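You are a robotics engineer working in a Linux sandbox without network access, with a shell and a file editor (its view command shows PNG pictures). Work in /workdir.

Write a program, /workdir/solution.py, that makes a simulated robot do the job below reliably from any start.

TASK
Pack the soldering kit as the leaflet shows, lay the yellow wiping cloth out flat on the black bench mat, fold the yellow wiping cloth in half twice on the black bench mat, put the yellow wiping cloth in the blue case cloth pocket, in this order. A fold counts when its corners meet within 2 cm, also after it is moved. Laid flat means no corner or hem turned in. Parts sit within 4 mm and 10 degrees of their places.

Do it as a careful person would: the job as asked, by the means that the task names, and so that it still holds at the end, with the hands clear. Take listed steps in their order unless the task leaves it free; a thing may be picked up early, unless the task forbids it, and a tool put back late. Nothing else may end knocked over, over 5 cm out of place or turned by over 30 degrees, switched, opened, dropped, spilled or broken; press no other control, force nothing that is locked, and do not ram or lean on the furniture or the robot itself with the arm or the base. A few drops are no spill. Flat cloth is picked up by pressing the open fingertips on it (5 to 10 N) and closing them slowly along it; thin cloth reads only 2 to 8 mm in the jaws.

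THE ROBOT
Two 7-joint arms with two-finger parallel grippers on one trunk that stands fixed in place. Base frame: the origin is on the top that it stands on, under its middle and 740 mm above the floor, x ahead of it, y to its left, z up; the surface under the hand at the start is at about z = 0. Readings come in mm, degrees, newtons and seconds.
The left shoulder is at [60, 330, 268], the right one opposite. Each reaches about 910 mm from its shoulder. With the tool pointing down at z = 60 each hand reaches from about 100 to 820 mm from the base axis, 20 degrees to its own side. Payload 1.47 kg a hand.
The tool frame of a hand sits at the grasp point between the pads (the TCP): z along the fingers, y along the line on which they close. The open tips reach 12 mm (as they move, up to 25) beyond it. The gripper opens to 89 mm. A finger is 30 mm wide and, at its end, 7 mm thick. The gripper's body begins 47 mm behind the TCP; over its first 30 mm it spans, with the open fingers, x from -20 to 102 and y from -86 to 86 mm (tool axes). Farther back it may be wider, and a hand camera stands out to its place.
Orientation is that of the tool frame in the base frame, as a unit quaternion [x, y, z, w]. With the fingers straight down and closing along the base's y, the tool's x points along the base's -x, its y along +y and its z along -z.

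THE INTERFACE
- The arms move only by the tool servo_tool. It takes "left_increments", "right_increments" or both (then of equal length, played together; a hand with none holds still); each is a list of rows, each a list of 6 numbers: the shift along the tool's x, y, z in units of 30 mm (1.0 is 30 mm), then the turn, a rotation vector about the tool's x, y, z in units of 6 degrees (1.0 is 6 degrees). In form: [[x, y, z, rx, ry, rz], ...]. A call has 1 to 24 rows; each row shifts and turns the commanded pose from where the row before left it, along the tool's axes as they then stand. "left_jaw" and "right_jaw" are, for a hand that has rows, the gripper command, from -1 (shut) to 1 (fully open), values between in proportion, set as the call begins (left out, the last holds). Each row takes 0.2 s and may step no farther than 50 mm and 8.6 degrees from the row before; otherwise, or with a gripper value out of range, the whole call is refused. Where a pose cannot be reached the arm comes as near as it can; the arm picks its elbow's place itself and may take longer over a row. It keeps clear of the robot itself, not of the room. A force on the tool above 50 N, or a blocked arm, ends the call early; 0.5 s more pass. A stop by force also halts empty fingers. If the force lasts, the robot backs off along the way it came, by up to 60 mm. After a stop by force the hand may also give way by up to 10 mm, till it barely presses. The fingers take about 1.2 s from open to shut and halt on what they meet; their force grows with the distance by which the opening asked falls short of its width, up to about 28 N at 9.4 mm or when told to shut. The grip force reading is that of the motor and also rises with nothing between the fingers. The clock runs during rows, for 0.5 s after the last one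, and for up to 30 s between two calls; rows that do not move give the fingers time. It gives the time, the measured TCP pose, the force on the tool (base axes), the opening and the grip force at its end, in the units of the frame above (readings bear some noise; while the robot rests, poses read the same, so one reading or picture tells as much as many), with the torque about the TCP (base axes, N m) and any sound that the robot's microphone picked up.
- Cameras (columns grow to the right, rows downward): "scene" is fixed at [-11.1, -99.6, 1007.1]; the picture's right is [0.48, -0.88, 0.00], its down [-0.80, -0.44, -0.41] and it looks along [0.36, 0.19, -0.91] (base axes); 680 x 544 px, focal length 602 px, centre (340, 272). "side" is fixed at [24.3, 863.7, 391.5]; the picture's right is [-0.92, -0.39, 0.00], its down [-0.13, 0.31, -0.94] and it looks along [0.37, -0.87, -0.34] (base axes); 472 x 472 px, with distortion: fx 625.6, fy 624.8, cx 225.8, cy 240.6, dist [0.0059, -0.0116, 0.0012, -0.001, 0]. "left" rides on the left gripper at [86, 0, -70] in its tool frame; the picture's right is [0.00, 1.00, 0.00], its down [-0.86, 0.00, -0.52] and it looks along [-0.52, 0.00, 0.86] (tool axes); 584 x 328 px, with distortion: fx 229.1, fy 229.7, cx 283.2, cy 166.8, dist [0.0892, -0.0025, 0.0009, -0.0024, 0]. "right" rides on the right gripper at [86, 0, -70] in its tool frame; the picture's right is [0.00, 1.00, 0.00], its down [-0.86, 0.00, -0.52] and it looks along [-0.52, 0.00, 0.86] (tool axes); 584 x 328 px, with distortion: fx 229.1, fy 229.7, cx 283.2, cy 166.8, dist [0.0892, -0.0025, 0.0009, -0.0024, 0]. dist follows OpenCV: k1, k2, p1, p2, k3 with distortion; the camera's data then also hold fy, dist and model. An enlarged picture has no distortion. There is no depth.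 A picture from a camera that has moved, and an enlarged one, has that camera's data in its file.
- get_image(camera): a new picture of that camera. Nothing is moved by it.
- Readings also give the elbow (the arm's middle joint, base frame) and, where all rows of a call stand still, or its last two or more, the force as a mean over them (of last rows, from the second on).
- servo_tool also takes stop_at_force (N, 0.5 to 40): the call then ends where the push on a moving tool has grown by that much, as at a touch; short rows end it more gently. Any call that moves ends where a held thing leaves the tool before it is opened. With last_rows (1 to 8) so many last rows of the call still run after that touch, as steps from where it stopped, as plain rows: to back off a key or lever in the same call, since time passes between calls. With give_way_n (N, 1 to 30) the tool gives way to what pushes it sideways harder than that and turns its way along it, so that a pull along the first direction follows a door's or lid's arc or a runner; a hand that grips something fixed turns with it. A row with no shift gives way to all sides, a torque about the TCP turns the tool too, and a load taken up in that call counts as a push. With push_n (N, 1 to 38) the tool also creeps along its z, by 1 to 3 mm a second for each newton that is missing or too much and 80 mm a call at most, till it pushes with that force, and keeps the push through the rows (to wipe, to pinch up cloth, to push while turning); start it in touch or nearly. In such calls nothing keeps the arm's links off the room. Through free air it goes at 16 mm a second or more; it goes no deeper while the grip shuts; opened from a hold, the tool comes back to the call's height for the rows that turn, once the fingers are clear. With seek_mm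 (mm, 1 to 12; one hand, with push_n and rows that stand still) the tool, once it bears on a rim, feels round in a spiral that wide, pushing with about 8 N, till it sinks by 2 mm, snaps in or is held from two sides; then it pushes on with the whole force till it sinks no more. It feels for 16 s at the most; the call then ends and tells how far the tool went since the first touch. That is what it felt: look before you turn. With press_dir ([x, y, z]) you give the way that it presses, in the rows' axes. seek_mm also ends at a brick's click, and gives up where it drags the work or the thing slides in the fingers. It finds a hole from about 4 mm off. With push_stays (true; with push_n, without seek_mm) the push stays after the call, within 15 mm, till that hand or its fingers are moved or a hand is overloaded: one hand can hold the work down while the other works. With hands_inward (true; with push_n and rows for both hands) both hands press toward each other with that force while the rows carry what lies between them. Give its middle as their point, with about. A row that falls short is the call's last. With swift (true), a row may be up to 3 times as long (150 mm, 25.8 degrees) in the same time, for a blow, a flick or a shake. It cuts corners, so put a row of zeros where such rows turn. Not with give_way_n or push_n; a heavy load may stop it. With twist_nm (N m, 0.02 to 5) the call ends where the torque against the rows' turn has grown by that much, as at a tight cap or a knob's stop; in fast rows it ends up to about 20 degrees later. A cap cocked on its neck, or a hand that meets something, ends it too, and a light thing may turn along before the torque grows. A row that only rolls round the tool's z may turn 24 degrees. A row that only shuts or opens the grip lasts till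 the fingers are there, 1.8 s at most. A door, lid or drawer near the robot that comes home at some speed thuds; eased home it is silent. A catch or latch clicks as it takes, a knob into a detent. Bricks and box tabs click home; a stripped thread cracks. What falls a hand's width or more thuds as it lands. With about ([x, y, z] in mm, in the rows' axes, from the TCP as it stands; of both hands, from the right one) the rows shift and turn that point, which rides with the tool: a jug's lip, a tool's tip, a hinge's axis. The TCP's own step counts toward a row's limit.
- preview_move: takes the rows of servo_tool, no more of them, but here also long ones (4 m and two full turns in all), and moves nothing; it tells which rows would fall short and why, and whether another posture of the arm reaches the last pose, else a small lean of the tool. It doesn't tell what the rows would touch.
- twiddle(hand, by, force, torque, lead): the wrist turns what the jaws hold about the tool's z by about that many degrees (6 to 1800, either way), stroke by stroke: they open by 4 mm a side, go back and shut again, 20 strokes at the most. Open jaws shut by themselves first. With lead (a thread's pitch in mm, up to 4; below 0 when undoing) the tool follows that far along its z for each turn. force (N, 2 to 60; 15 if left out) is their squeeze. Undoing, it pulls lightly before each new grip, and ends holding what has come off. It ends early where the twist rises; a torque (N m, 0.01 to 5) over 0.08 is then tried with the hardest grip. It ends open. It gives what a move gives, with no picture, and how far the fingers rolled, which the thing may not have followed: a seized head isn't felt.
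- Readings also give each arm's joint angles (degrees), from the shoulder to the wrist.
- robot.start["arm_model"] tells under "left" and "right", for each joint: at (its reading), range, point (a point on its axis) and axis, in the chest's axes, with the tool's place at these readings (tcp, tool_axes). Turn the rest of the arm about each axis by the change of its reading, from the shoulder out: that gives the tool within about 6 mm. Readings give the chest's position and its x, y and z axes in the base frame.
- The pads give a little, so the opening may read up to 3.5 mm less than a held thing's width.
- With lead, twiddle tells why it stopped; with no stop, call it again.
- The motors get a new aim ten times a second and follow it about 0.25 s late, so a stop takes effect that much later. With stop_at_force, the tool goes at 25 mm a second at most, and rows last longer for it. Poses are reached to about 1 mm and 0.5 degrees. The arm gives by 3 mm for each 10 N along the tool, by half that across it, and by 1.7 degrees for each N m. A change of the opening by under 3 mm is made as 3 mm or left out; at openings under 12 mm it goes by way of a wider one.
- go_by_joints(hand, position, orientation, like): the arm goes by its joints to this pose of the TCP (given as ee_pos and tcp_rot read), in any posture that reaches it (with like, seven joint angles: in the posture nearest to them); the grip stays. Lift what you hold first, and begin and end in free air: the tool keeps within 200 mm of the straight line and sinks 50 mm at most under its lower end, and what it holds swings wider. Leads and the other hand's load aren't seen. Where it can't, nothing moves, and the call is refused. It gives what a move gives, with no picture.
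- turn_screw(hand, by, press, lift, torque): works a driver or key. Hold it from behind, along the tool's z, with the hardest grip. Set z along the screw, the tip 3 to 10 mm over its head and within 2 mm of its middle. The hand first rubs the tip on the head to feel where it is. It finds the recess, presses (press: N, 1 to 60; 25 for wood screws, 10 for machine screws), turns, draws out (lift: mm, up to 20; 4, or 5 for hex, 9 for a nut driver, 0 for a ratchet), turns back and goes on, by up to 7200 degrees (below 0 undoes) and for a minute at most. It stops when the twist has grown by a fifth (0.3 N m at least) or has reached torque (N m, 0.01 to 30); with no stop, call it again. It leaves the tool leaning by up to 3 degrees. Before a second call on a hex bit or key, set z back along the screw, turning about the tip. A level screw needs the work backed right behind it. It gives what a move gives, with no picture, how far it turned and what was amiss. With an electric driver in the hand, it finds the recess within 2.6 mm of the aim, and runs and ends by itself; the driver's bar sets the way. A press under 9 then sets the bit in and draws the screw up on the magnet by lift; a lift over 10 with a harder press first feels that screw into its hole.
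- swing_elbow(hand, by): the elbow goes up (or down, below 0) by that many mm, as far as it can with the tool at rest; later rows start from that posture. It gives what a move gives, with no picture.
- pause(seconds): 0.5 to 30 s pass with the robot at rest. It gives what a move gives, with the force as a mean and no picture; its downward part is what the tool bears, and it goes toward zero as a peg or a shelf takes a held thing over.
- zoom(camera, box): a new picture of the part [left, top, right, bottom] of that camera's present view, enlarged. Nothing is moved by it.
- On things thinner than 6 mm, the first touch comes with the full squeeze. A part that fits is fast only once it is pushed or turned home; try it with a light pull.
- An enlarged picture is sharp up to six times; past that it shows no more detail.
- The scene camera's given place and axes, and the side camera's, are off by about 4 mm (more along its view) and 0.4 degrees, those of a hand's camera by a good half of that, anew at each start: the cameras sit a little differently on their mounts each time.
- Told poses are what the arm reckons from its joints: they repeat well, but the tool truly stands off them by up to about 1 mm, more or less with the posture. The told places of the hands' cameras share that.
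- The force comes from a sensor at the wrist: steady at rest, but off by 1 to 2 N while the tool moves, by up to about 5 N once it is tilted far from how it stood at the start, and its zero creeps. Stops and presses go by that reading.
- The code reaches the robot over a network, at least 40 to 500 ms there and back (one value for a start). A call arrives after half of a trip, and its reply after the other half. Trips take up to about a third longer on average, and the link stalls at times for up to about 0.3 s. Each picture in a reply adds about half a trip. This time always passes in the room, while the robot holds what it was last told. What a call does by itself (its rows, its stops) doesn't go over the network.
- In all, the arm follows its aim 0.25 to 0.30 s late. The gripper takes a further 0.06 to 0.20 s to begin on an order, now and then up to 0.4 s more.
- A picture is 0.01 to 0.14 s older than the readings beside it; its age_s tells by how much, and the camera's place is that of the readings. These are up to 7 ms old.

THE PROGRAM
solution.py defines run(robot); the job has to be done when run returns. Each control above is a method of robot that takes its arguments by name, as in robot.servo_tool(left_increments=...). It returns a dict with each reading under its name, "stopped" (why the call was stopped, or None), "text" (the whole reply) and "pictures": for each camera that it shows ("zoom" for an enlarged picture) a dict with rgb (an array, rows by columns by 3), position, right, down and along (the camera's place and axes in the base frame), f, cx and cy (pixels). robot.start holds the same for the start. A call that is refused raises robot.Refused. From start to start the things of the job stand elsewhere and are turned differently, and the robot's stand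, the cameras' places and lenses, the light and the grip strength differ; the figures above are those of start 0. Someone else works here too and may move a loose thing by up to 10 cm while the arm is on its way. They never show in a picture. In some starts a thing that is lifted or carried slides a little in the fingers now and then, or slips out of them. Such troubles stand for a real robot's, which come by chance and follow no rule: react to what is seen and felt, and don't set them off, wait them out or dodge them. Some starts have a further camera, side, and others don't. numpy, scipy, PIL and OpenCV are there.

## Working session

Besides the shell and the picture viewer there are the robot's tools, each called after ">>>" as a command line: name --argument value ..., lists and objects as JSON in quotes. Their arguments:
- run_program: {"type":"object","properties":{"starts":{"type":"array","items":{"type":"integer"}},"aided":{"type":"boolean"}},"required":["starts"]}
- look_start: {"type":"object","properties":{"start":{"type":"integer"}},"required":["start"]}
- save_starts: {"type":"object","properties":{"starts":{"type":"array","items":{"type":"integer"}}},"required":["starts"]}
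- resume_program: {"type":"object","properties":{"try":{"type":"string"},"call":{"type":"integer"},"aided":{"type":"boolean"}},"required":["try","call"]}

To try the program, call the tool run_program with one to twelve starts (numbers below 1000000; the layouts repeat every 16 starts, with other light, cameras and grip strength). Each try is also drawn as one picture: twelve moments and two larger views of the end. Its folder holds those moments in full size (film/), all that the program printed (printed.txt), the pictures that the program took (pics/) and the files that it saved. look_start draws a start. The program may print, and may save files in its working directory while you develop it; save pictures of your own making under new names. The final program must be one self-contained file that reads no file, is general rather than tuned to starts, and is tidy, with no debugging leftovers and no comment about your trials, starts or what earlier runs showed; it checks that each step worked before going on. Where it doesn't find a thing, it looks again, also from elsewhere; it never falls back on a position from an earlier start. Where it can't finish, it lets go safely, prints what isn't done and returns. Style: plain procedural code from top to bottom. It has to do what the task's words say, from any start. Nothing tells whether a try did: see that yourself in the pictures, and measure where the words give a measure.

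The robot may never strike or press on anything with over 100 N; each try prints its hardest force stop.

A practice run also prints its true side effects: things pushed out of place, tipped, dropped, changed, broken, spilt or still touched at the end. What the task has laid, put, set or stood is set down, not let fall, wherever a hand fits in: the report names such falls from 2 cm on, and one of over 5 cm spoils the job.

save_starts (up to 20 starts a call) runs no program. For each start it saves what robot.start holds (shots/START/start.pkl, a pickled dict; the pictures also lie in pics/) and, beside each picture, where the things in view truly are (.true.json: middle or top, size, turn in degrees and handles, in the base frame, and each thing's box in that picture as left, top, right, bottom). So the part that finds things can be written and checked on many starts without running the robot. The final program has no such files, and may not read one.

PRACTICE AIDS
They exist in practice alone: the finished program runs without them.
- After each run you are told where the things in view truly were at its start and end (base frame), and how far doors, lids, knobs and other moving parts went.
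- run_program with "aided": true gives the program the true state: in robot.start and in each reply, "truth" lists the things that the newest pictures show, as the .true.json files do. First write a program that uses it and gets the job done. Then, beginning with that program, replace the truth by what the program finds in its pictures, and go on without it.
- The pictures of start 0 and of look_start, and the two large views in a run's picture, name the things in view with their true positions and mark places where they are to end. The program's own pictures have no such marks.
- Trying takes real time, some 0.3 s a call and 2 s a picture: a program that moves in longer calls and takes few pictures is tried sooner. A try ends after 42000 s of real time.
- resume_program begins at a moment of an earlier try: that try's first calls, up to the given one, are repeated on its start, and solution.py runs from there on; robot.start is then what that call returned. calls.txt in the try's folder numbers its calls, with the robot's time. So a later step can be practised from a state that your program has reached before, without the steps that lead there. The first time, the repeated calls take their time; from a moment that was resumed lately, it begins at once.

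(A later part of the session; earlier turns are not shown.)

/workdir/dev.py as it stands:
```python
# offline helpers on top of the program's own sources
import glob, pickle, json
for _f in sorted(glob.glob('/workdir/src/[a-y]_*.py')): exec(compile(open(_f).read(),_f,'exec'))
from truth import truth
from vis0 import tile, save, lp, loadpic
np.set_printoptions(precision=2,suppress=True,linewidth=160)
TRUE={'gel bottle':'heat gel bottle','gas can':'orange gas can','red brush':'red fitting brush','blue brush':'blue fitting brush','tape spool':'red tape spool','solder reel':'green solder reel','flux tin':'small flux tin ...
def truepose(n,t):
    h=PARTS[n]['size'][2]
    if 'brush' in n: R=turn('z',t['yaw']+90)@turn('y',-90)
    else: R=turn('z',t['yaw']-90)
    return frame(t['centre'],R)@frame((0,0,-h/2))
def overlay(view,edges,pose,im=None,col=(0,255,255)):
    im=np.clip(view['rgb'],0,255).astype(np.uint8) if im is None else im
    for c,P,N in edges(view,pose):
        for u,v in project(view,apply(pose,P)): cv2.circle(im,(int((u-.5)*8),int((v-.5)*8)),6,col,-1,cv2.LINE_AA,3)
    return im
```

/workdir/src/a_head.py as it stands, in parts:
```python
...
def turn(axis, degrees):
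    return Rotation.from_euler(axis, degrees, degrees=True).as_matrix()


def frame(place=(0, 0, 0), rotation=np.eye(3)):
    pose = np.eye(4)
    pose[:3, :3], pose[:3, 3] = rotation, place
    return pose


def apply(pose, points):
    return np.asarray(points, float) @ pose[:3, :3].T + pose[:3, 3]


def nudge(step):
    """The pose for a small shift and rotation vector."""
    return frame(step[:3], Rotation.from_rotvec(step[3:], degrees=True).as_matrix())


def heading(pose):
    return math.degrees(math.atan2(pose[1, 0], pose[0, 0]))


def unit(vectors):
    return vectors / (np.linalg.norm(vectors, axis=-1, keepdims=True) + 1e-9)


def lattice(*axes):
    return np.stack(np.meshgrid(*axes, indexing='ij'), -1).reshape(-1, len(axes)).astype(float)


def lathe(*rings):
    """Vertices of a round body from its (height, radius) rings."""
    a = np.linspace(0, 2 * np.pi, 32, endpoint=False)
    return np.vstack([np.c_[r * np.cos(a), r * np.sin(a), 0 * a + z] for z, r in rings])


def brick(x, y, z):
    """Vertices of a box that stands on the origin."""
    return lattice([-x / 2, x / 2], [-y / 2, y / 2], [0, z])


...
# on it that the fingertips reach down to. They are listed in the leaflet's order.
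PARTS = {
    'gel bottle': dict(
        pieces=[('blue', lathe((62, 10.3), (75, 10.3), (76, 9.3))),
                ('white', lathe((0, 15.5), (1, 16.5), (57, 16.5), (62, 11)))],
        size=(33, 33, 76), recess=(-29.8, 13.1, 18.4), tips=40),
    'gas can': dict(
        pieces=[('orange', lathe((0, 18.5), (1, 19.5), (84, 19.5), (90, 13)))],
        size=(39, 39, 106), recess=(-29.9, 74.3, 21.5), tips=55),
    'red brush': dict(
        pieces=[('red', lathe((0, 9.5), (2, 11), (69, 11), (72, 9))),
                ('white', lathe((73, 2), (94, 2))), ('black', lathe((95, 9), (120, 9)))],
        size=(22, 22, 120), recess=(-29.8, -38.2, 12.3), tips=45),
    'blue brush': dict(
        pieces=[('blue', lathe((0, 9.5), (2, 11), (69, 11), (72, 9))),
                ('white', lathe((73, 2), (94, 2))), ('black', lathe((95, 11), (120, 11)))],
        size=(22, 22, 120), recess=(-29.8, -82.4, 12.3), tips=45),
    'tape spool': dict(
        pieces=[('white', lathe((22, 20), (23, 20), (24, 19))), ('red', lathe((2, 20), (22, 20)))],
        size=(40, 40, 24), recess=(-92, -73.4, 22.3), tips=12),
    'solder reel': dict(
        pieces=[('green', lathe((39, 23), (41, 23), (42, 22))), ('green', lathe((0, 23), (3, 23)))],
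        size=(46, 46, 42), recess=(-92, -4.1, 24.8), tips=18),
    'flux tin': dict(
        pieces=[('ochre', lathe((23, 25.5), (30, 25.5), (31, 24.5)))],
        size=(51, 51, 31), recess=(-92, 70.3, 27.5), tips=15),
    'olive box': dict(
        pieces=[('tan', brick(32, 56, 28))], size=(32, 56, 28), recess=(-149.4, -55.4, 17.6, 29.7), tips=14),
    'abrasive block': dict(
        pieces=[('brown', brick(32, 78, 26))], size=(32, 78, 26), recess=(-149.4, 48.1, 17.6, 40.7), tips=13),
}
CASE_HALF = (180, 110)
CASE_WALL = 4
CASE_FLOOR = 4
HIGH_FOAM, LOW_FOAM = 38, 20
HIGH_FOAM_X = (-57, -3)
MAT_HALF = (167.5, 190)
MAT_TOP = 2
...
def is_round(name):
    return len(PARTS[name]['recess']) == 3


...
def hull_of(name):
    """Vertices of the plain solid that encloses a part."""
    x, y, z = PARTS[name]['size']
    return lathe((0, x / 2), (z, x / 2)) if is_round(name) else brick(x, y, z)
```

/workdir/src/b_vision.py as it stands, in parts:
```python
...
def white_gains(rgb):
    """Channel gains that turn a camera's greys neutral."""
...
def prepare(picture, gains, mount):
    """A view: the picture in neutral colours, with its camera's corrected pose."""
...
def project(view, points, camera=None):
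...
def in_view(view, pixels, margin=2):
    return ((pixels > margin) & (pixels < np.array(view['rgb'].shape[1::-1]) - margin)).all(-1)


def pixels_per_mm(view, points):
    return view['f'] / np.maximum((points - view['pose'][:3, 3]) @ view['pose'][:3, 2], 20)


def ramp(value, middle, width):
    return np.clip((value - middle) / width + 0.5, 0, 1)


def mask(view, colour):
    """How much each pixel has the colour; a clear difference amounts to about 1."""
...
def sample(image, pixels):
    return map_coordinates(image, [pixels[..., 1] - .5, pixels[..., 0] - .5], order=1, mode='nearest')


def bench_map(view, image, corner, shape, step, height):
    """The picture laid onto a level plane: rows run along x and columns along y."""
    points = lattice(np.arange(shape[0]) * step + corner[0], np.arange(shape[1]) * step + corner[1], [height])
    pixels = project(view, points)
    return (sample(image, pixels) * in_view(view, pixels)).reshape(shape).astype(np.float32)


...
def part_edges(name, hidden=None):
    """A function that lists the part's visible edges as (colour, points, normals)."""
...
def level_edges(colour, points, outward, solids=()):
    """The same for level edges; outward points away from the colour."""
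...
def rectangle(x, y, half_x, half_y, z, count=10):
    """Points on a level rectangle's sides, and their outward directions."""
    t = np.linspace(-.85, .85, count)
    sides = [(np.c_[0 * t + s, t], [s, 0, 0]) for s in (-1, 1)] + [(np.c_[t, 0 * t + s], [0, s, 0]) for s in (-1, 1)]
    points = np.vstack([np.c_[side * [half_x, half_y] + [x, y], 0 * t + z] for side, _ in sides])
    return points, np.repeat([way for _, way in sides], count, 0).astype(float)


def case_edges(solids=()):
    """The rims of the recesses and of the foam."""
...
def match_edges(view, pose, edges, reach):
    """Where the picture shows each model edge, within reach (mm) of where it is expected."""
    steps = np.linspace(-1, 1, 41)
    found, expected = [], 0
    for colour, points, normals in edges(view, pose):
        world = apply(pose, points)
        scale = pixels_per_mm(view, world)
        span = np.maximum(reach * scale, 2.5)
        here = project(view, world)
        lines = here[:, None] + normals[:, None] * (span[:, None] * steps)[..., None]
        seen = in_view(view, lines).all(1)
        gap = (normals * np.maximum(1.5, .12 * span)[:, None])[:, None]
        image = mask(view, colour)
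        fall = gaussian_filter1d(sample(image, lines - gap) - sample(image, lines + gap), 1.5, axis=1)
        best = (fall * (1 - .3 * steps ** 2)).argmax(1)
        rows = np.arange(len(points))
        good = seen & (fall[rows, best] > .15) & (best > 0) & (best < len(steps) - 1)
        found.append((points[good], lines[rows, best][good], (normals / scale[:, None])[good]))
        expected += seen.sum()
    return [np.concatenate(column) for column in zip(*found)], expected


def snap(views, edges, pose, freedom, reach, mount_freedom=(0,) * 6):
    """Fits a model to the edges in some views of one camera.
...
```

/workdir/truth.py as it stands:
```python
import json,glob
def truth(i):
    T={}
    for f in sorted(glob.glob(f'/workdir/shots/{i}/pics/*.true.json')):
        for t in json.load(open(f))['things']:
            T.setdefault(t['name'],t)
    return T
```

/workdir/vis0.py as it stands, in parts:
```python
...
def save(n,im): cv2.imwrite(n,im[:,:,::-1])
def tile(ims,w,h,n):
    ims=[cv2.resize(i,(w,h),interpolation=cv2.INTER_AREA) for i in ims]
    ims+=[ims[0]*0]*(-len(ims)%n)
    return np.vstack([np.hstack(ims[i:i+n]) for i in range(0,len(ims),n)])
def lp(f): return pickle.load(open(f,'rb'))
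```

View /workdir/v/a.png

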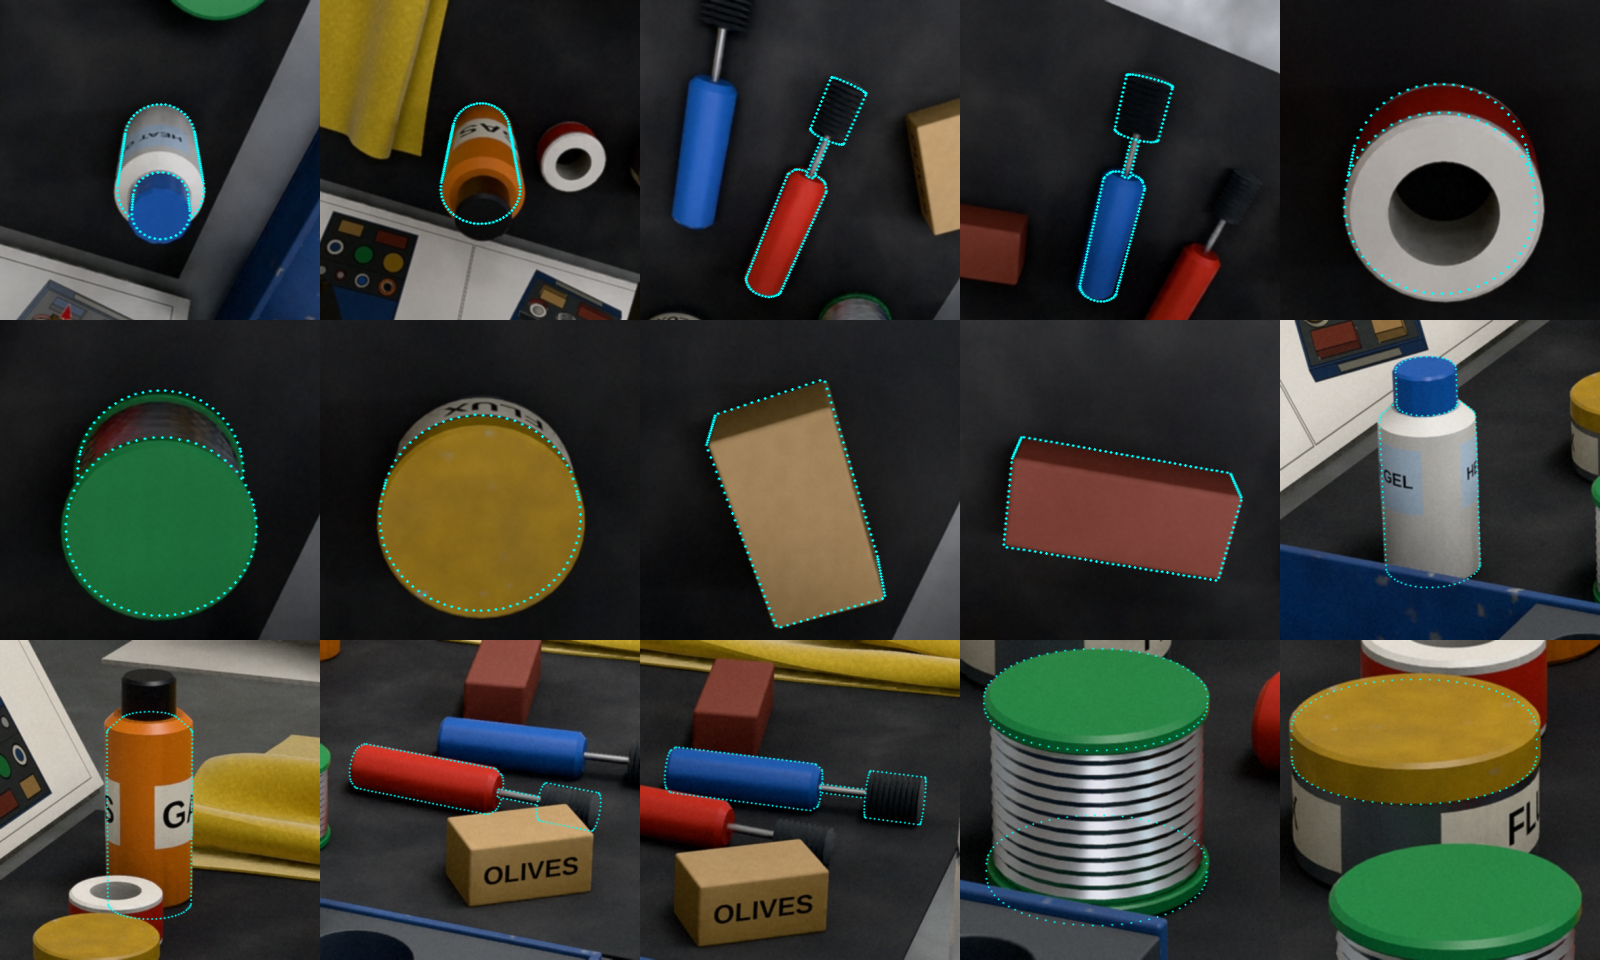

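```bash
cd /workdir; python3 - <<'E'
s=open('src/b_vision.py').read()
old=s[s.index("        gap = (normals"):s.index("        found.append((points[good]")]
new='''        way = normals[:, None]
        gap = way * np.maximum(2.5, .12 * span)[:, None, None]
        fall = sample(mask(view, colour), lines - gap) - sample(mask(view, colour), lines + gap)
        gap = way * np.maximum(.7, .04 * span)[:, None, None]
        contrast = np.linalg.norm([sample(channel, lines - gap) - sample(channel, lines + gap)
                                   for channel in view['rgb'].transpose(2, 0, 1)], axis=0)
        merit = gaussian_filter1d(np.clip(fall, 0, .4) * contrast, 1, axis=1) * (1 - .3 * steps ** 2)
        best = merit.argmax(1)
        rows = np.arange(len(points))
        good = seen & (fall[rows, best] > .15) & (best > 0) & (best < len(steps) - 1)
'''
s=s.replace(old,new); open('src/b_vision.py','w').write(s)
E
cat > t2.py <<'E'
from dev import *
d='runs/004_start0/'; s=pickle.load(open('shots/0/start.pkl','rb')); T=truth(0)
g=white_gains(s['pictures']['left']['rgb'])
views=[prepare(lp(d+f'h{i}.pkl')[0],g,np.eye(4)) for i in (0,2,4)]
case,mount,sup=snap(views,case_edges(),frame((340,334,0)),(20,20,0,0,0,10),10,(3,3,3,.3,.3,.3))
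print(case[:3,3],heading(case),mount[:3,3],Rotation.from_matrix(mount[:3,:3]).as_rotvec(degrees=True),sup)
for n,tn in TRUE.items():
    key=tn.split()[0]+tn.split()[-1]
    v=prepare(lp(d+'top_'+key+'.pkl')[0],g,mount); P=truepose(n,T[tn])
    fr=(0,10,10,10,0,0) if 'brush' in n else (10,10,0,0,0,0 if is_round(n) else 10)
    Q,_,sup=snap([v],part_edges(n),P,fr,5)
    Q2,_,sup2=snap([v],part_edges(n),Q,(5,5,5,0,0,fr[5]) if 'brush' not in n else (5,5,5,5,0,0),3)
    out=[]
    for c,Pp,N in part_edges(n)(v,Q):
        (a,b,e),k=match_edges(v,Q,lambda v,p:[(c,Pp,N)],2.5)
        out.append((c,round(len(a)/max(k,1),2),round(float(np.mean(((b-project(v,apply(Q,a)))*e).sum(1))),2) if len(a) else None))
    print(n,(Q-P)[:3,3],round(sup,2),(Q2-P)[:3,3],round(sup2,2),out)
E
python3 t2.py
```

```text
[345.62 329.67   0.  ] 0.15052976469348486 [-1.09 -2.42 -1.44] [-0.02  0.11  0.02] 0.9915254237288136
gel bottle [1.07 0.1  0.  ] 0.56 [-1.11 -1.11  7.14] 0.96 [('blue', np.float64(1.0), 0.64), ('white', np.float64(1.0), 0.49)]
gas can [ 2.13 -1.46  0.  ] 0.51 [-1.33 -1.81 10.53] 0.69 [('orange', np.float64(0.81), 0.58)]
red brush [2.94 0.75 0.  ] 0.74 [0.74 0.32 3.77] 0.71 [('black', np.float64(0.64), -0.03), ('white', np.float64(1.0), -0.49), ('red', np.float64(1.0), 0.4)]
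blue brush [2.7  0.29 0.  ] 0.72 [ 0.71 -0.34  3.7 ] 0.69 [('black', np.float64(0.72), -0.51), ('white', np.float64(1.0), -0.55), ('blue', np.float64(1.0), 0.39)]
tape spool [0.41 0.09 0.  ] 0.56 [-1.94 -1.18  9.43] 0.96 [('white', np.float64(1.0), 0.89), ('red', np.float64(0.98), 0.35)]
solder reel [ 1.8  -0.67  0.  ] 0.68 [ 0.12 -0.86  4.07] 1.0 [('green', np.float64(1.0), 0.6), ('green', np.float64(1.0), 0.33)]
flux tin [-0.31 -1.32  0.  ] 0.51 [-2.22 -2.01  7.93] 0.99 [('ochre', np.float64(1.0), 0.88)]
olive box [ 1.5  -0.96  0.  ] 1.0 [ 1.15 -1.07  1.  ] 1.0 [('tan', np.float64(1.0), 0.12)]
abrasive block [ 2.18 -0.59  0.  ] 0.98 [ 2.42 -0.51 -1.4 ] 0.99 [('brown', np.float64(1.0), -0.19)]
```

```bash
cd /workdir; python3 - <<'E'
s=open('src/a_head.py').read()
old=s[s.index("PARTS = {"):s.index("CASE_HALF =")]
new='''PARTS = {
    'gel bottle': dict(
        pieces=[('blue', lathe((62, 10.7), (75, 10.7), (76, 9.7))),
                ('white', lathe((0, 16), (1, 17), (57, 17), (62, 11.5)))],
        size=(34, 34, 76), recess=(-29.8, 13.1, 18.4), tips=40),
    'gas can': dict(
        pieces=[('orange', lathe((0, 19), (1, 20), (84, 20), (90, 14))),
                ('black', lathe((90, 12), (105, 12), (106, 11)))],
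        size=(40, 40, 106), recess=(-29.9, 74.3, 21.5), tips=55),
    'red brush': dict(
        pieces=[('red', lathe((0, 9.7), (2, 11.3), (69, 11.3), (72, 9))),
                ('white', lathe((73, 1.6), (95, 1.6))), ('black', lathe((96, 8.7), (120, 8.7)))],
        size=(22, 22, 120), recess=(-29.8, -38.2, 12.3), tips=45),
    'blue brush': dict(
        pieces=[('blue', lathe((0, 9.7), (2, 11.3), (69, 11.3), (72, 9))),
                ('white', lathe((73, 1.6), (95, 1.6))), ('black', lathe((96, 10.7), (120, 10.7)))],
        size=(22, 22, 120), recess=(-29.8, -82.4, 12.3), tips=45),
    'tape spool': dict(
        pieces=[('white', lathe((22, 20.8), (23.2, 20.8), (24, 20))), ('red', lathe((2, 20.4), (22, 20.4)))],
        size=(41, 41, 24), recess=(-92, -73.4, 22.3), tips=12),
    'solder reel': dict(
        pieces=[('green', lathe((39, 23.5), (41, 23.5), (42, 22.5))), ('green', lathe((0, 23.4), (3, 23.4)))],
        size=(47, 47, 42), recess=(-92, -4.1, 24.8), tips=18),
    'flux tin': dict(
        pieces=[('ochre', lathe((23, 26.3), (30, 26.3), (31, 25.3)))],
        size=(52, 52, 31), recess=(-92, 70.3, 27.5), tips=15),
    'olive box': dict(
        pieces=[('tan', brick(32, 56, 28))], size=(32, 56, 28), recess=(-149.4, -55.4, 17.6, 29.7), tips=14),
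    'abrasive block': dict(
        pieces=[('brown', brick(32, 78, 26))], size=(32, 78, 26), recess=(-149.4, 48.1, 17.6, 40.7), tips=13),
}
'''
s=s.replace(old,new); open('src/a_head.py','w').write(s)
E
cat > src/c_find.py <<'E'

# ---------------------------------------------------------------- finding things

BENCH_CORNER, BENCH_SIZE = np.array([60, -750]), np.array([560, 1500])


def find_pattern(view, colour, pattern, height):
    """The level pose at which a weight pattern (4 mm cells) best matches a colour."""
    image = mask(view, colour)
    corner = BENCH_CORNER - 200
    shape = tuple((BENCH_SIZE + 400) // 4)
    seen = bench_map(view, np.ones_like(image), corner, shape, 4, height)
    plan = bench_map(view, image - np.median(image), corner, shape, 4, height)
    middle = (np.array(pattern.shape[::-1]) - 1) / 2
    best = -np.inf, None
    for angle in range(-24, 25, 3):
        turned = cv2.warpAffine(pattern, cv2.getRotationMatrix2D(tuple(middle), angle, 1), pattern.shape[::-1])
        _, score, _, (column, row) = cv2.minMaxLoc(cv2.matchTemplate(plan * seen, turned, cv2.TM_CCORR))
        if score > best[0]:
            best = score, frame((*(corner + 4 * (np.array([row, column]) + middle[::-1])), 0), turn('z', angle))
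    return best[1]


def pattern_cells(half):
    """The x and y of a pattern's cells, with room to turn it."""
    axis = np.arange(-max(half) - 60, max(half) + 61, 4.0)
    return np.meshgrid(axis, axis, indexing='ij')


def find_case(view, solids=()):
    x, y = pattern_cells(CASE_HALF)
    inside = (np.abs(x) < CASE_HALF[0]) & (np.abs(y) < CASE_HALF[1])
    near = (np.abs(x) < CASE_HALF[0] + 24) & (np.abs(y) < CASE_HALF[1] + 24)
    blue = inside & (x > HIGH_FOAM_X[1])
    for part in PARTS.values():
        cx, cy, *half = part['recess']
        if len(half) == 1:
            blue |= np.hypot(x - cx, y - cy) < half[0]
        else:
            blue |= (np.abs(x - cx) < half[0]) & (np.abs(y - cy) < half[1])
    guess = find_pattern(view, 'blue', np.where(blue, 1, -1.0 * near).astype(np.float32), LOW_FOAM)
    pose, _, support = snap([view], case_edges(solids), guess, (20, 20, 3, .3, .3, 5), 12)
    return pose, support


def find_mat(view):
    x, y = pattern_cells(MAT_HALF)
    depth = np.minimum(MAT_HALF[0] - np.abs(x), MAT_HALF[1] - np.abs(y))
    pattern = np.select([depth > 50, depth > 0, depth > -24], [.3, 1, -1], 0).astype(np.float32)
    guess = find_pattern(view, 'black', pattern, MAT_TOP)
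    edges = level_edges('black', *rectangle(0, 0, *MAT_HALF, MAT_TOP, 30))
    pose, _, support = snap([view], edges, guess, (20, 20, 0, 0, 0, 5), 12)
    return pose, support


def likeness(view, name, poses):
    """For each pose, how well the part's colours fill its outline and end there."""
    ways = lathe((0, 1))[::2, :2]
    scores = []
    for colour, vertices in PARTS[name]['pieces']:
        vertices = vertices[::4] if len(vertices) > 8 else vertices
        world = np.einsum('pij,vj->pvi', poses[:, :3, :3], vertices) + poses[:, None, :3, 3]
        pixels = project(view, world)
        middle = pixels.mean(1, keepdims=True)
        axis = np.linalg.svd(pixels - middle, full_matrices=False)
        stretch = np.einsum('dk,pk,pkj->pdj', ways, 1 / (axis.S + 1e-6), axis.Vh)
        rim = np.take_along_axis(pixels, (stretch @ pixels.transpose(0, 2, 1)).argmax(2)[..., None], 1)
        rim = (rim + np.roll(rim, 2, 1)) / 2
        outer = rim + unit(stretch + np.roll(stretch, 2, 1)) * 6 * pixels_per_mm(view, world.mean(1))[:, None, None]
        inner = np.concatenate([middle + (rim - middle) * share for share in (.35, .8)], 1)
        image = mask(view, colour)
        score = np.clip(sample(image, inner).mean(1) - sample(image, outer).mean(1), -1, 1)
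        scores.append(score * in_view(view, middle[:, 0]))
    return scores[0] if len(scores) == 1 else .7 * scores[0] + .3 * np.mean(scores[1:], 0)


def postures(name, usual):
    """The rotations in which a part may rest: the usual one, or the others."""
    upright, lying = [np.eye(3)], [turn('y', 90)]
    if 'brush' in name:
        return lying if usual else []
    if usual:
        return upright
    return lying + [turn('y', 180)] if is_round(name) else lying + [turn('x', 90)]


def find_part(view, name, usual=True, area=None, floor=lambda places: MAT_TOP):
    """The part's pose and how sure that is (0 to 1). area tells which places to search."""
    colour, vertices = PARTS[name]['pieces'][1 if name == 'tape spool' else 0]
    best = None, 0.0
    for posture in postures(name, usual):
        level = frame((0, 0, -apply(frame(rotation=posture), hull_of(name))[:, 2].min()), posture)
        middle = apply(level, vertices.mean(0))
        places = lattice(*[np.arange(c, c + s, 3.0) for c, s in zip(BENCH_CORNER, BENCH_SIZE)], [middle[2]])
        if area is not None:
            places = places[area(places)]
        places[:, 2] += floor(places)
        pixels = project(view, places)
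        spread = int(24 * float(pixels_per_mm(view, np.median(places, 0)))) + 1 if name == 'tape spool' else 1
        tinted = cv2.dilate(mask(view, colour), np.ones((2 * spread - 1,) * 2))
        places = places[in_view(view, pixels) & (sample(tinted, pixels) > .3)]
        if not len(places):
            continue
        spins = [0] if is_round(name) and abs(posture[2, 2]) > .5 else range(0, 360 if is_round(name) else 180, 12)
        poses = []
        for spin in spins:
            batch = np.repeat([frame(rotation=turn('z', spin)) @ frame(-middle) @ level], len(places), 0)
            batch[:, :3, 3] += places
            poses.append(batch)
        scores = np.concatenate([likeness(view, name, batch) for batch in poses])
        poses, centres = np.concatenate(poses), np.tile(places, (len(spins), 1))
        for _ in range(3):
            index = scores.argmax()
            if scores[index] < .2:
                break
            pose, sure = refit(view, name, poses[index], 5)
            if sure > best[1]:
                best = pose, sure
            scores[np.linalg.norm(centres - centres[index], axis=1) < 20] = 0
    return best


def refit(view, name, pose, reach):
    """Fits a resting part near a pose. Returns its pose and how sure that is."""
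    level = np.abs(pose[2, :3]) < .5
    freedom = np.r_[10 * level, 10 * ~level]
    if is_round(name):
        freedom[5] = 0
    pose, _, support = snap([view], part_edges(name), pose, freedom, reach)
    return pose, support * float(ramp(likeness(view, name, pose[None])[0], .3, .5))

E
cat > t3.py <<'E'
from dev import *
import time,sys
for i in range(16):
    s=pickle.load(open(f'shots/{i}/start.pkl','rb')); T=truth(i); p=s['pictures']['scene']
    t0=time.time(); g=white_gains(p['rgb']); v=prepare(p,g,np.eye(4))
    mat,sm=find_mat(v); case,sc=find_case(v); dy=T['black bench mat']['top'][1]
    print(i,'mat',(mat[:2,3]-[322.4,dy]).round(),round(heading(mat),1),round(sm,2),'case',(case[:3,3]-[345,330+dy,0]).round(),round(heading(case),1),round(sc,2),round(time.time()-t0,1),end=' | ')
    _,mount,_=snap([v],case_edges(),frame((345.3,330+dy,0)),(0,)*6,12,(5,5,8,.5,.5,.5))
    v=prepare(p,g,mount); t0=time.time()
    area=lambda P:(np.abs(P[:,:2]-mat[:2,3]+[20,0])<[200,220]).all(1)
    for n,tn in TRUE.items():
        Q,sure=find_part(v,n,area=area); P=truepose(n,T[tn])
        print(n.split()[-1][:3], 'none' if Q is None else f'{np.linalg.norm((Q-P)[:2,3]):.0f}/{sure:.2f}',end=' ')
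    print(round(time.time()-t0,1))
E
python3 t3.py
```

```text
0 mat [-2. 46.] -0.0 0.62 case [-2.  6. -6.] -0.0 0.9 0.4 | bot 3/0.96 can 3/0.72 bru 1/0.71 bru 1/0.78 spo 2/0.85 ree 1/0.80 tin 3/0.79 box 1/0.95 blo 2/0.87 3.3
1 mat [12. 36.] -0.4 0.45 case [ 5. -2. -7.] -0.5 0.91 0.4 | bot 3/0.92 can 2/0.84 bru 1/0.78 bru 3/0.81 spo 2/0.72 ree 1/0.81 tin 3/0.82 box 1/0.95 blo 2/0.79 3.1
2 mat [ 2. 35.] -0.0 0.6 case [ 3. -7. -9.] -0.1 0.9 0.4 | bot 1/0.97 can 3/0.77 bru 1/0.76 bru 1/0.77 spo 3/0.75 ree 1/0.84 tin 3/0.76 box 15/0.37 blo 2/0.81 3.1
3 mat [5. 2.] 0.0 0.75 case [ 5.  4. -5.] 0.1 0.38 0.3 | bot 2/0.93 can 3/0.92 bru 2/0.77 bru 3/0.80 spo 338/0.15 ree 2/0.74 tin 3/0.82 box 12/0.44 blo 4/0.91 2.5
4 mat [10. 37.] 0.4 0.57 case [ 9. -0. -6.] 0.1 0.91 0.3 | bot 1/0.91 can 2/0.87 bru 2/0.78 bru 3/0.82 spo 187/0.18 ree 1/0.84 tin 4/0.87 box 6/0.38 blo 2/0.92 3.0
5 mat [16.  2.] 0.1 0.48 case [  8.   3. -12.] 0.0 0.98 0.3 | bot 3/0.95 can 4/0.32 bru 2/0.86 bru 3/0.90 spo 2/0.68 ree 2/0.86 tin 3/0.82 box 2/0.87 blo 7/0.40 2.5
6 mat [ 1. 46.] 3.8 0.27 case [ -1. -11. -10.] -0.2 0.67 0.4 | bot 3/0.95 can 3/0.77 bru 1/0.82 bru 3/0.96 spo 3/0.59 ree 2/0.81 tin 4/0.76 box 152/0.31 blo 2/0.71 3.5
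7 mat [-1. 35.] 0.1 0.66 case [-1. -3. -4.] 0.1 0.9 0.4 | bot 1/0.90 can 2/0.90 bru 2/0.77 bru 2/0.73 spo 2/0.73 ree 2/0.77 tin 2/0.80 box 1/0.74 blo 2/1.00 2.9
8 mat [2. 5.] 0.0 0.68 case [  6.   7. -16.] -0.2 0.62 0.3 | bot 2/0.91 can 3/0.76 bru 3/0.95 bru 4/0.79 spo 323/0.18 ree 5/0.75 tin 7/0.93 box 3/0.94 blo 5/0.74 2.4
9 mat [ 9. 41.] -0.1 0.53 case [11. -7. -9.] -0.2 0.92 0.4 | bot 3/0.97 can 2/0.81 bru 1/0.84 bru 1/0.76 spo 3/0.67 ree 2/0.74 tin 3/0.78 box 2/0.80 blo 2/1.00 3.2
10 mat [ 4. -4.] -0.2 0.73 case [ 6. -3. -7.] -0.3 0.95 0.3 | bot 2/0.97 can 3/0.82 bru 1/0.82 bru 2/0.85 spo 399/0.12 ree 2/0.90 tin 5/0.78 box 1/0.95 blo 3/0.91 2.4
11 mat [-3.  4.] 0.2 0.58 case [-2.  5. -9.] 0.0 0.97 0.4 | bot 2/0.92 can 2/0.77 bru 1/0.68 bru 2/0.69 spo 1/0.82 ree 2/0.92 tin 2/0.81 box 2/0.76 blo 4/0.44 3.0
12 mat [-7. 34.] 0.7 0.56 case [ -6.  -1. -10.] 0.1 0.93 0.4 | bot 2/0.96 can 3/0.88 bru 2/0.75 bru 3/0.66 spo 412/0.23 ree 1/0.92 tin 2/0.84 box 1/0.90 blo 5/0.62 3.1
13 mat [2. 7.] 0.5 0.71 case [ 1.  8. -6.] 0.4 0.95 0.3 | bot 3/0.97 can 1/0.76 bru 1/0.80 bru 2/0.74 spo 374/0.10 ree 2/0.89 tin 3/0.79 box 1/0.94 blo 2/0.99 2.6
14 mat [ 2. 63.] 0.6 0.36 case [  3.   1. -12.] -0.1 0.81 0.4 | bot 1/0.95 can 2/0.88 bru 1/0.75 bru 2/0.72 spo 261/0.18 ree 1/0.87 tin 241/0.26 box 1/0.85 blo 2/0.96 3.7
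15 mat [-5.  0.] -0.2 0.53 case [ -1.   1. -11.] -0.4 0.98 0.4 | bot 2/0.36 can 2/0.88 bru 1/0.83 bru 2/0.80 spo 1/0.53 ree 2/0.88 tin 2/0.88 box 2/0.85 blo 1/0.99 2.6
```

```bash
cd /workdir; cat > t4.py <<'E'
from dev import *
ims=[]
for i,n in [(2,'olive box'),(3,'olive box'),(4,'olive box'),(6,'olive box'),(14,'flux tin'),(5,'gas can'),(5,'abrasive block'),(11,'abrasive block'),(12,'tape spool'),(10,'tape spool')]:
    s=pickle.load(open(f'shots/{i}/start.pkl','rb')); T=truth(i); p=s['pictures']['scene']; dy=T['black bench mat']['top'][1]
    g=white_gains(p['rgb']); v=prepare(p,g,np.eye(4))
    _,mount,_=snap([v],case_edges(),frame((345.3,330+dy,0)),(0,)*6,12,(5,5,8,.5,.5,.5)); v=prepare(p,g,mount)
    P=truepose(n,T[TRUE[n]]); u,w=project(v,apply(P,[0,0,PARTS[n]['size'][2]*.8])).astype(int)
    c=v['rgb'][w,u]; print(i,n,c,cv2.cvtColor(c[None,None],cv2.COLOR_RGB2HSV)[0,0], likeness(v,n,P[None]),refit(v,n,P,5)[1])
    m=mask(v,PARTS[n]['pieces'][0][0])[w-32:w+32,u-32:u+32]; m=(m-m.min())/max(1,np.ptp(m))
    ims.append(np.vstack([np.clip(v['rgb'][w-32:w+32,u-32:u+32],0,255),np.dstack([m*255]*3)]).astype(np.uint8))
save('v/a.png',cv2.resize(np.hstack(ims),None,fx=2.3,fy=2.3))
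# scale check: camera fitted from parts alone
out=[]
for i in range(16):
    s=pickle.load(open(f'shots/{i}/start.pkl','rb')); T=truth(i); p=s['pictures']['scene']; dy=T['black bench mat']['top'][1]
    g=white_gains(p['rgb']); v=prepare(p,g,np.eye(4))
    _,mount,_=snap([v],case_edges(),frame((345.3,330+dy,0)),(0,)*6,12,(5,5,8,.5,.5,.5)); v2=prepare(p,g,mount)
    A=[];B=[]
    for n,tn in TRUE.items():
        P=truepose(n,T[tn]); Q,sure=refit(v2,n,P,5); c=[0,0,PARTS[n]['size'][2]/2]
        if sure>.6: A.append(apply(P,c)); B.append(project(v2,apply(Q,c)))
    sg=np.array([5,5,12,.5,.5,.5])
    x=least_squares(lambda x:np.r_[(project(v,A,v['pose']@nudge(x*sg))-B).ravel()/.4,x],np.zeros(6)).x*sg
    out.append([x[2],mount[2,3]])
print(np.array(out).T,np.mean(out,0))
E
python3 t4.py
```

```text
2 olive box [177.69 142.86  96.64] [ 34.22   0.46 177.69] [0.82] 0.75
3 olive box [148.   116.95  73.98] [ 34.83   0.5  148.  ] [0.6] 0.8049952778322943
4 olive box [158.89 126.41  82.74] [ 34.41   0.48 158.89] [0.64] 0.5862068965517241
6 olive box [158.13 126.46  80.41] [ 35.55   0.49 158.13] [0.18] 0.10318216578713778
14 flux tin [192.61 155.86  90.2 ] [ 38.47   0.53 192.61] [0.31] 0.4428998606928279
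5 gas can [59.49 58.02 54.68] [41.67  0.08 59.49] [0.33] 0.3198302256402059
5 abrasive block [106.87  49.65  32.76] [ 13.68   0.69 106.87] [0.76] 0.5882352941176471
11 abrasive block [80.99 32.67 19.06] [13.18  0.76 80.99] [0.63] 0.4411764705882353
12 tape spool [97.23 97.93 98.57] [208.46   0.01  98.57] [0.29] 0.35538643388187185
10 tape spool [139.43 138.34 137.54] [ 25.14   0.01 139.43] [0.28] 0.3544059441639827
[[  0.54  -0.7    2.75   1.76   1.51  -9.44   2.05   4.94  -4.74  -2.01   1.21  -5.93  -1.8    0.63  -4.25  -4.47]
 [ -8.21  -7.12  -6.51  -6.94  -7.44 -13.05  -8.82  -1.75 -21.4   -8.18  -6.39  -8.28  -5.94  -5.39 -12.05  -8.99]] [-1.12 -8.53]
```

View /workdir/v/a.png

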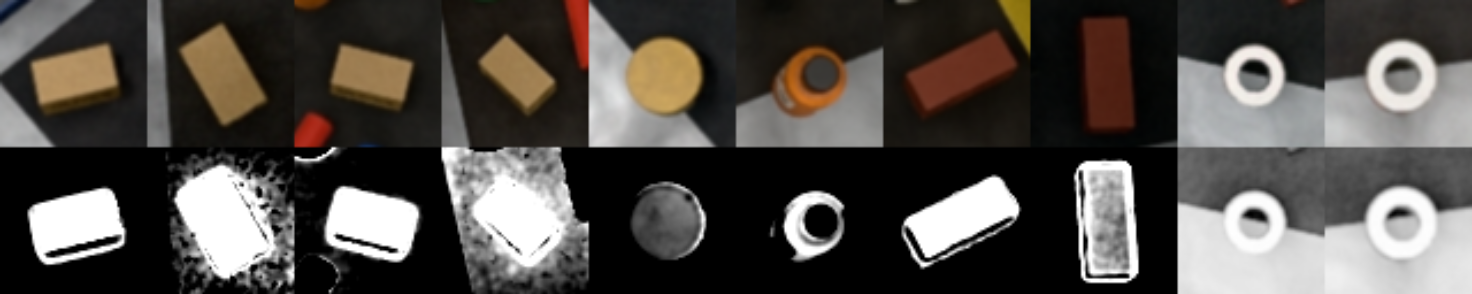

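```bash
cd /workdir; cat > t5.py <<'E'
from dev import *
d='runs/004_start0/'; s=pickle.load(open('shots/0/start.pkl','rb')); T=truth(0)
g=white_gains(s['pictures']['left']['rgb'])
views=[prepare(lp(d+f'h{i}.pkl')[0],g,np.eye(4)) for i in range(6)]
case,mount,sup=snap(views,case_edges(),frame((340,334,0)),(20,20,0,0,0,10),10,(3,3,3,.3,.3,.3))
views=[prepare(lp(d+f'h{i}.pkl')[0],g,mount) for i in range(6)]
gs=white_gains(s['pictures']['scene']['rgb'])
for n in('s0','s1'):
    v=prepare(lp(d+n+'.pkl')[0],gs,np.eye(4)); _,m,_=snap([v],case_edges(),case,(0,)*6,12,(5,5,12,.5,.5,.5)); print(m[:3,3]); views.append(prepare(lp(d+n+'.pkl')[0],gs,m))
t=np.linspace(-1,1,20)
for v in views:
    c,_,_=snap([v],case_edges(),case,(2,2,2,.3,.3,.3),3); out=[]
    for nm,P,W in [('y+hi',np.c_[40+t*70,110+0*t,38+0*t],[0,1,0]),('y-hi',np.c_[40+t*70,-110+0*t,38+0*t],[0,-1,0]),('y+lo',np.c_[-120+t*50,110+0*t,20+0*t],[0,1,0]),('y-lo',np.c_[-120+t*50,-110+0*t,20+0*t],[0,-1,0]),('far',np.c_[180+0*t,t*90,38+0*t],[1,0,0]),('near',np.c_[-180+0*t,t*90,20+0*t],[-1,0,0])]:
        (a,b,e),k=match_edges(v,c,level_edges('blue',P,np.tile(W,(20,1)).astype(float)),2.5)
        if len(a)>5: out.append((nm,round(float(np.median(((b-project(v,apply(c,a)))*e).sum(1))),2)))
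    print((np.linalg.inv(c)@v['pose'])[:3,3].round(),out)
E
python3 t5.py
```

```text
[ 3.18 -1.67 -5.21]
[ 3.81 -0.7  -5.42]
[-133.   -1.  241.] [('y+hi', 1.12), ('y-hi', 1.25), ('y+lo', 1.12), ('y-lo', 1.37)]
[-157.   50.  196.] [('y+hi', 1.0), ('y-hi', 1.5), ('y+lo', 0.87), ('y-lo', 1.5), ('far', 0.0)]
[-84. -88. 241.] [('y+lo', 1.25), ('near', 1.0)]
[ -88. -157.  240.] [('y+lo', 1.37), ('y-lo', 1.37), ('far', -0.31), ('near', 1.12)]
[  3.   1. 241.] [('y+hi', 1.12), ('y-hi', 1.25), ('y+lo', 1.0), ('y-lo', 1.37), ('near', 1.25)]
[ 21. -37. 254.] [('y+hi', 1.37), ('y+lo', 1.12), ('y-lo', 1.06), ('near', 1.25)]
[-356. -431. 1013.] [('y+lo', 1.0), ('near', 0.5)]
[-357. -432. 1012.] [('y+hi', 1.12), ('y+lo', 1.12), ('far', 1.75), ('near', 0.37)]
```

```bash
cd /workdir; cat > fitcase.py <<'E'
from dev import *
d='runs/004_start0/'; s=pickle.load(open('shots/0/start.pkl','rb'))
g=white_gains(s['pictures']['left']['rgb']); gs=white_gains(s['pictures']['scene']['rgb'])
views=[prepare(lp(d+f'h{i}.pkl')[0],g,np.eye(4)) for i in range(6)]+[prepare(lp(d+n+'.pkl')[0],gs,np.eye(4)) for n in('s0','s1')]
g0=np.array([-29.9,74.3,21.5,-29.8,13.1,18.4,-29.8,-38.2,12.3,-29.8,-82.4,12.3,-92,70.3,27.5,-92,-4.1,24.8,-92,-73.4,22.3,-149.4,48.1,17.6,40.7,-149.4,-55.4,17.6,29.7,20,106,-3,-176,38])*.99
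def model(g):
    P=[];N=[]; zl=g[29]; zh=g[33]; u=lathe((0,1))
    for i in range(7):
        x,y,r=g[3*i:3*i+3]; P.append([x,y,zh if i<4 else zl]+r*u); N.append(u)
    for i in range(2):
        a,b=rectangle(*g[21+4*i:25+4*i],zl); P.append(a); N.append(b)
    t=np.linspace(-.8,.8,12); L=lambda x,y,z,w:(P.append(np.c_[x+0*t,y+0*t,z+0*t]),N.append(np.tile(w,(12,1))))
    for s in(-1,1):
        L(-30+t*25,s*g[30],zh,[0,-s,0]); L(-120+t*50,s*g[30],zl,[0,-s,0])
    L(g[31],t*110,zh,[-1,0,0]); L(g[32],t*110,zl,[1,0,0]); k=sum(map(len,P))
    for s in(-1,1):
        L(40+t*90,s*110,38,[0,s,0]); L(-120+t*50,s*110,zl,[0,s,0])
    L(180,t*110,38,[1,0,0]); L(-180,t*110,zl,[-1,0,0])
    return np.vstack(P),np.vstack(N).astype(float),k
x=np.r_[g0,np.zeros(12+3*6)]; case=frame((345.3,330,0))
def cam(x,k):
    c=views[k]['pose']@nudge(x[34:40] if k<6 else x[40:46])
    if k<6: c[:3,3]+=x[46+3*k:49+3*k]
    return c
for reach in (9,6,4,2.5,1.5,1.5):
    P,N,k0=model(x[:34]); obs=[]
    for k,v in enumerate(views):
        v={**v,'pose':cam(x,k)}; eye=v['pose'][:3,3]-case[:3,3]
        sil=np.arange(k0,len(P)); sil=sil[((eye-P[sil])*N[sil]).sum(1)<0]
        for col,idx in(('not foam',np.arange(k0)),('blue',sil)):
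            (a,b,e),_=match_edges(v,case,level_edges(col,P[idx],N[idx]),reach)
            obs.append((k,np.array([np.argmin(np.linalg.norm(P-q,axis=1)) for q in a],int),b,e))
    def res(x):
        P,N,_=model(x[:34])
        out=[((project(views[k],apply(case,P[i]),cam(x,k))-b)*e).sum(1) for k,i,b,e in obs]
        return np.r_[np.concatenate(out),x[34:40]/[3,3,3,.3,.3,.3]*.3,x[40:46]/[5,5,8,.4,.4,.4]*.3,x[46:]*2]
    s=least_squares(res,x,loss='soft_l1',f_scale=reach/8); x=s.x
print(np.median(np.abs(s.fun)),x[:21].reshape(7,3),x[21:29].reshape(2,4),x[29:34],x[34:46].reshape(2,6),x[46:].reshape(-1,3),sep='\n')
E
python3 fitcase.py
```

```text
0.08478604704008498
[[-30.06  73.52  21.18]
 [-30.07  12.97  18.03]
 [-30.06 -37.66  12.08]
 [-30.06 -81.38  12.08]
 [-91.61  69.55  27.18]
 [-91.59  -3.92  24.45]
 [-91.6  -72.45  21.99]]
[[-148.2    47.64   17.39   40.17]
 [-148.19  -54.61   17.44   29.28]]
[  19.88  105.13   -3.35 -174.77   38.02]
[[-0.78 -2.27  1.15  0.09  0.05  0.17]
 [-2.9  -1.09  5.6   0.03  0.35 -0.06]]
[[-0.21  0.37 -0.56]
 [ 0.07  0.06 -0.13]
 [ 0.17  0.44  0.07]
 [-0.21  1.12  0.17]
 [ 0.22  0.82 -0.05]
 [ 0.03  0.27  0.14]]
```

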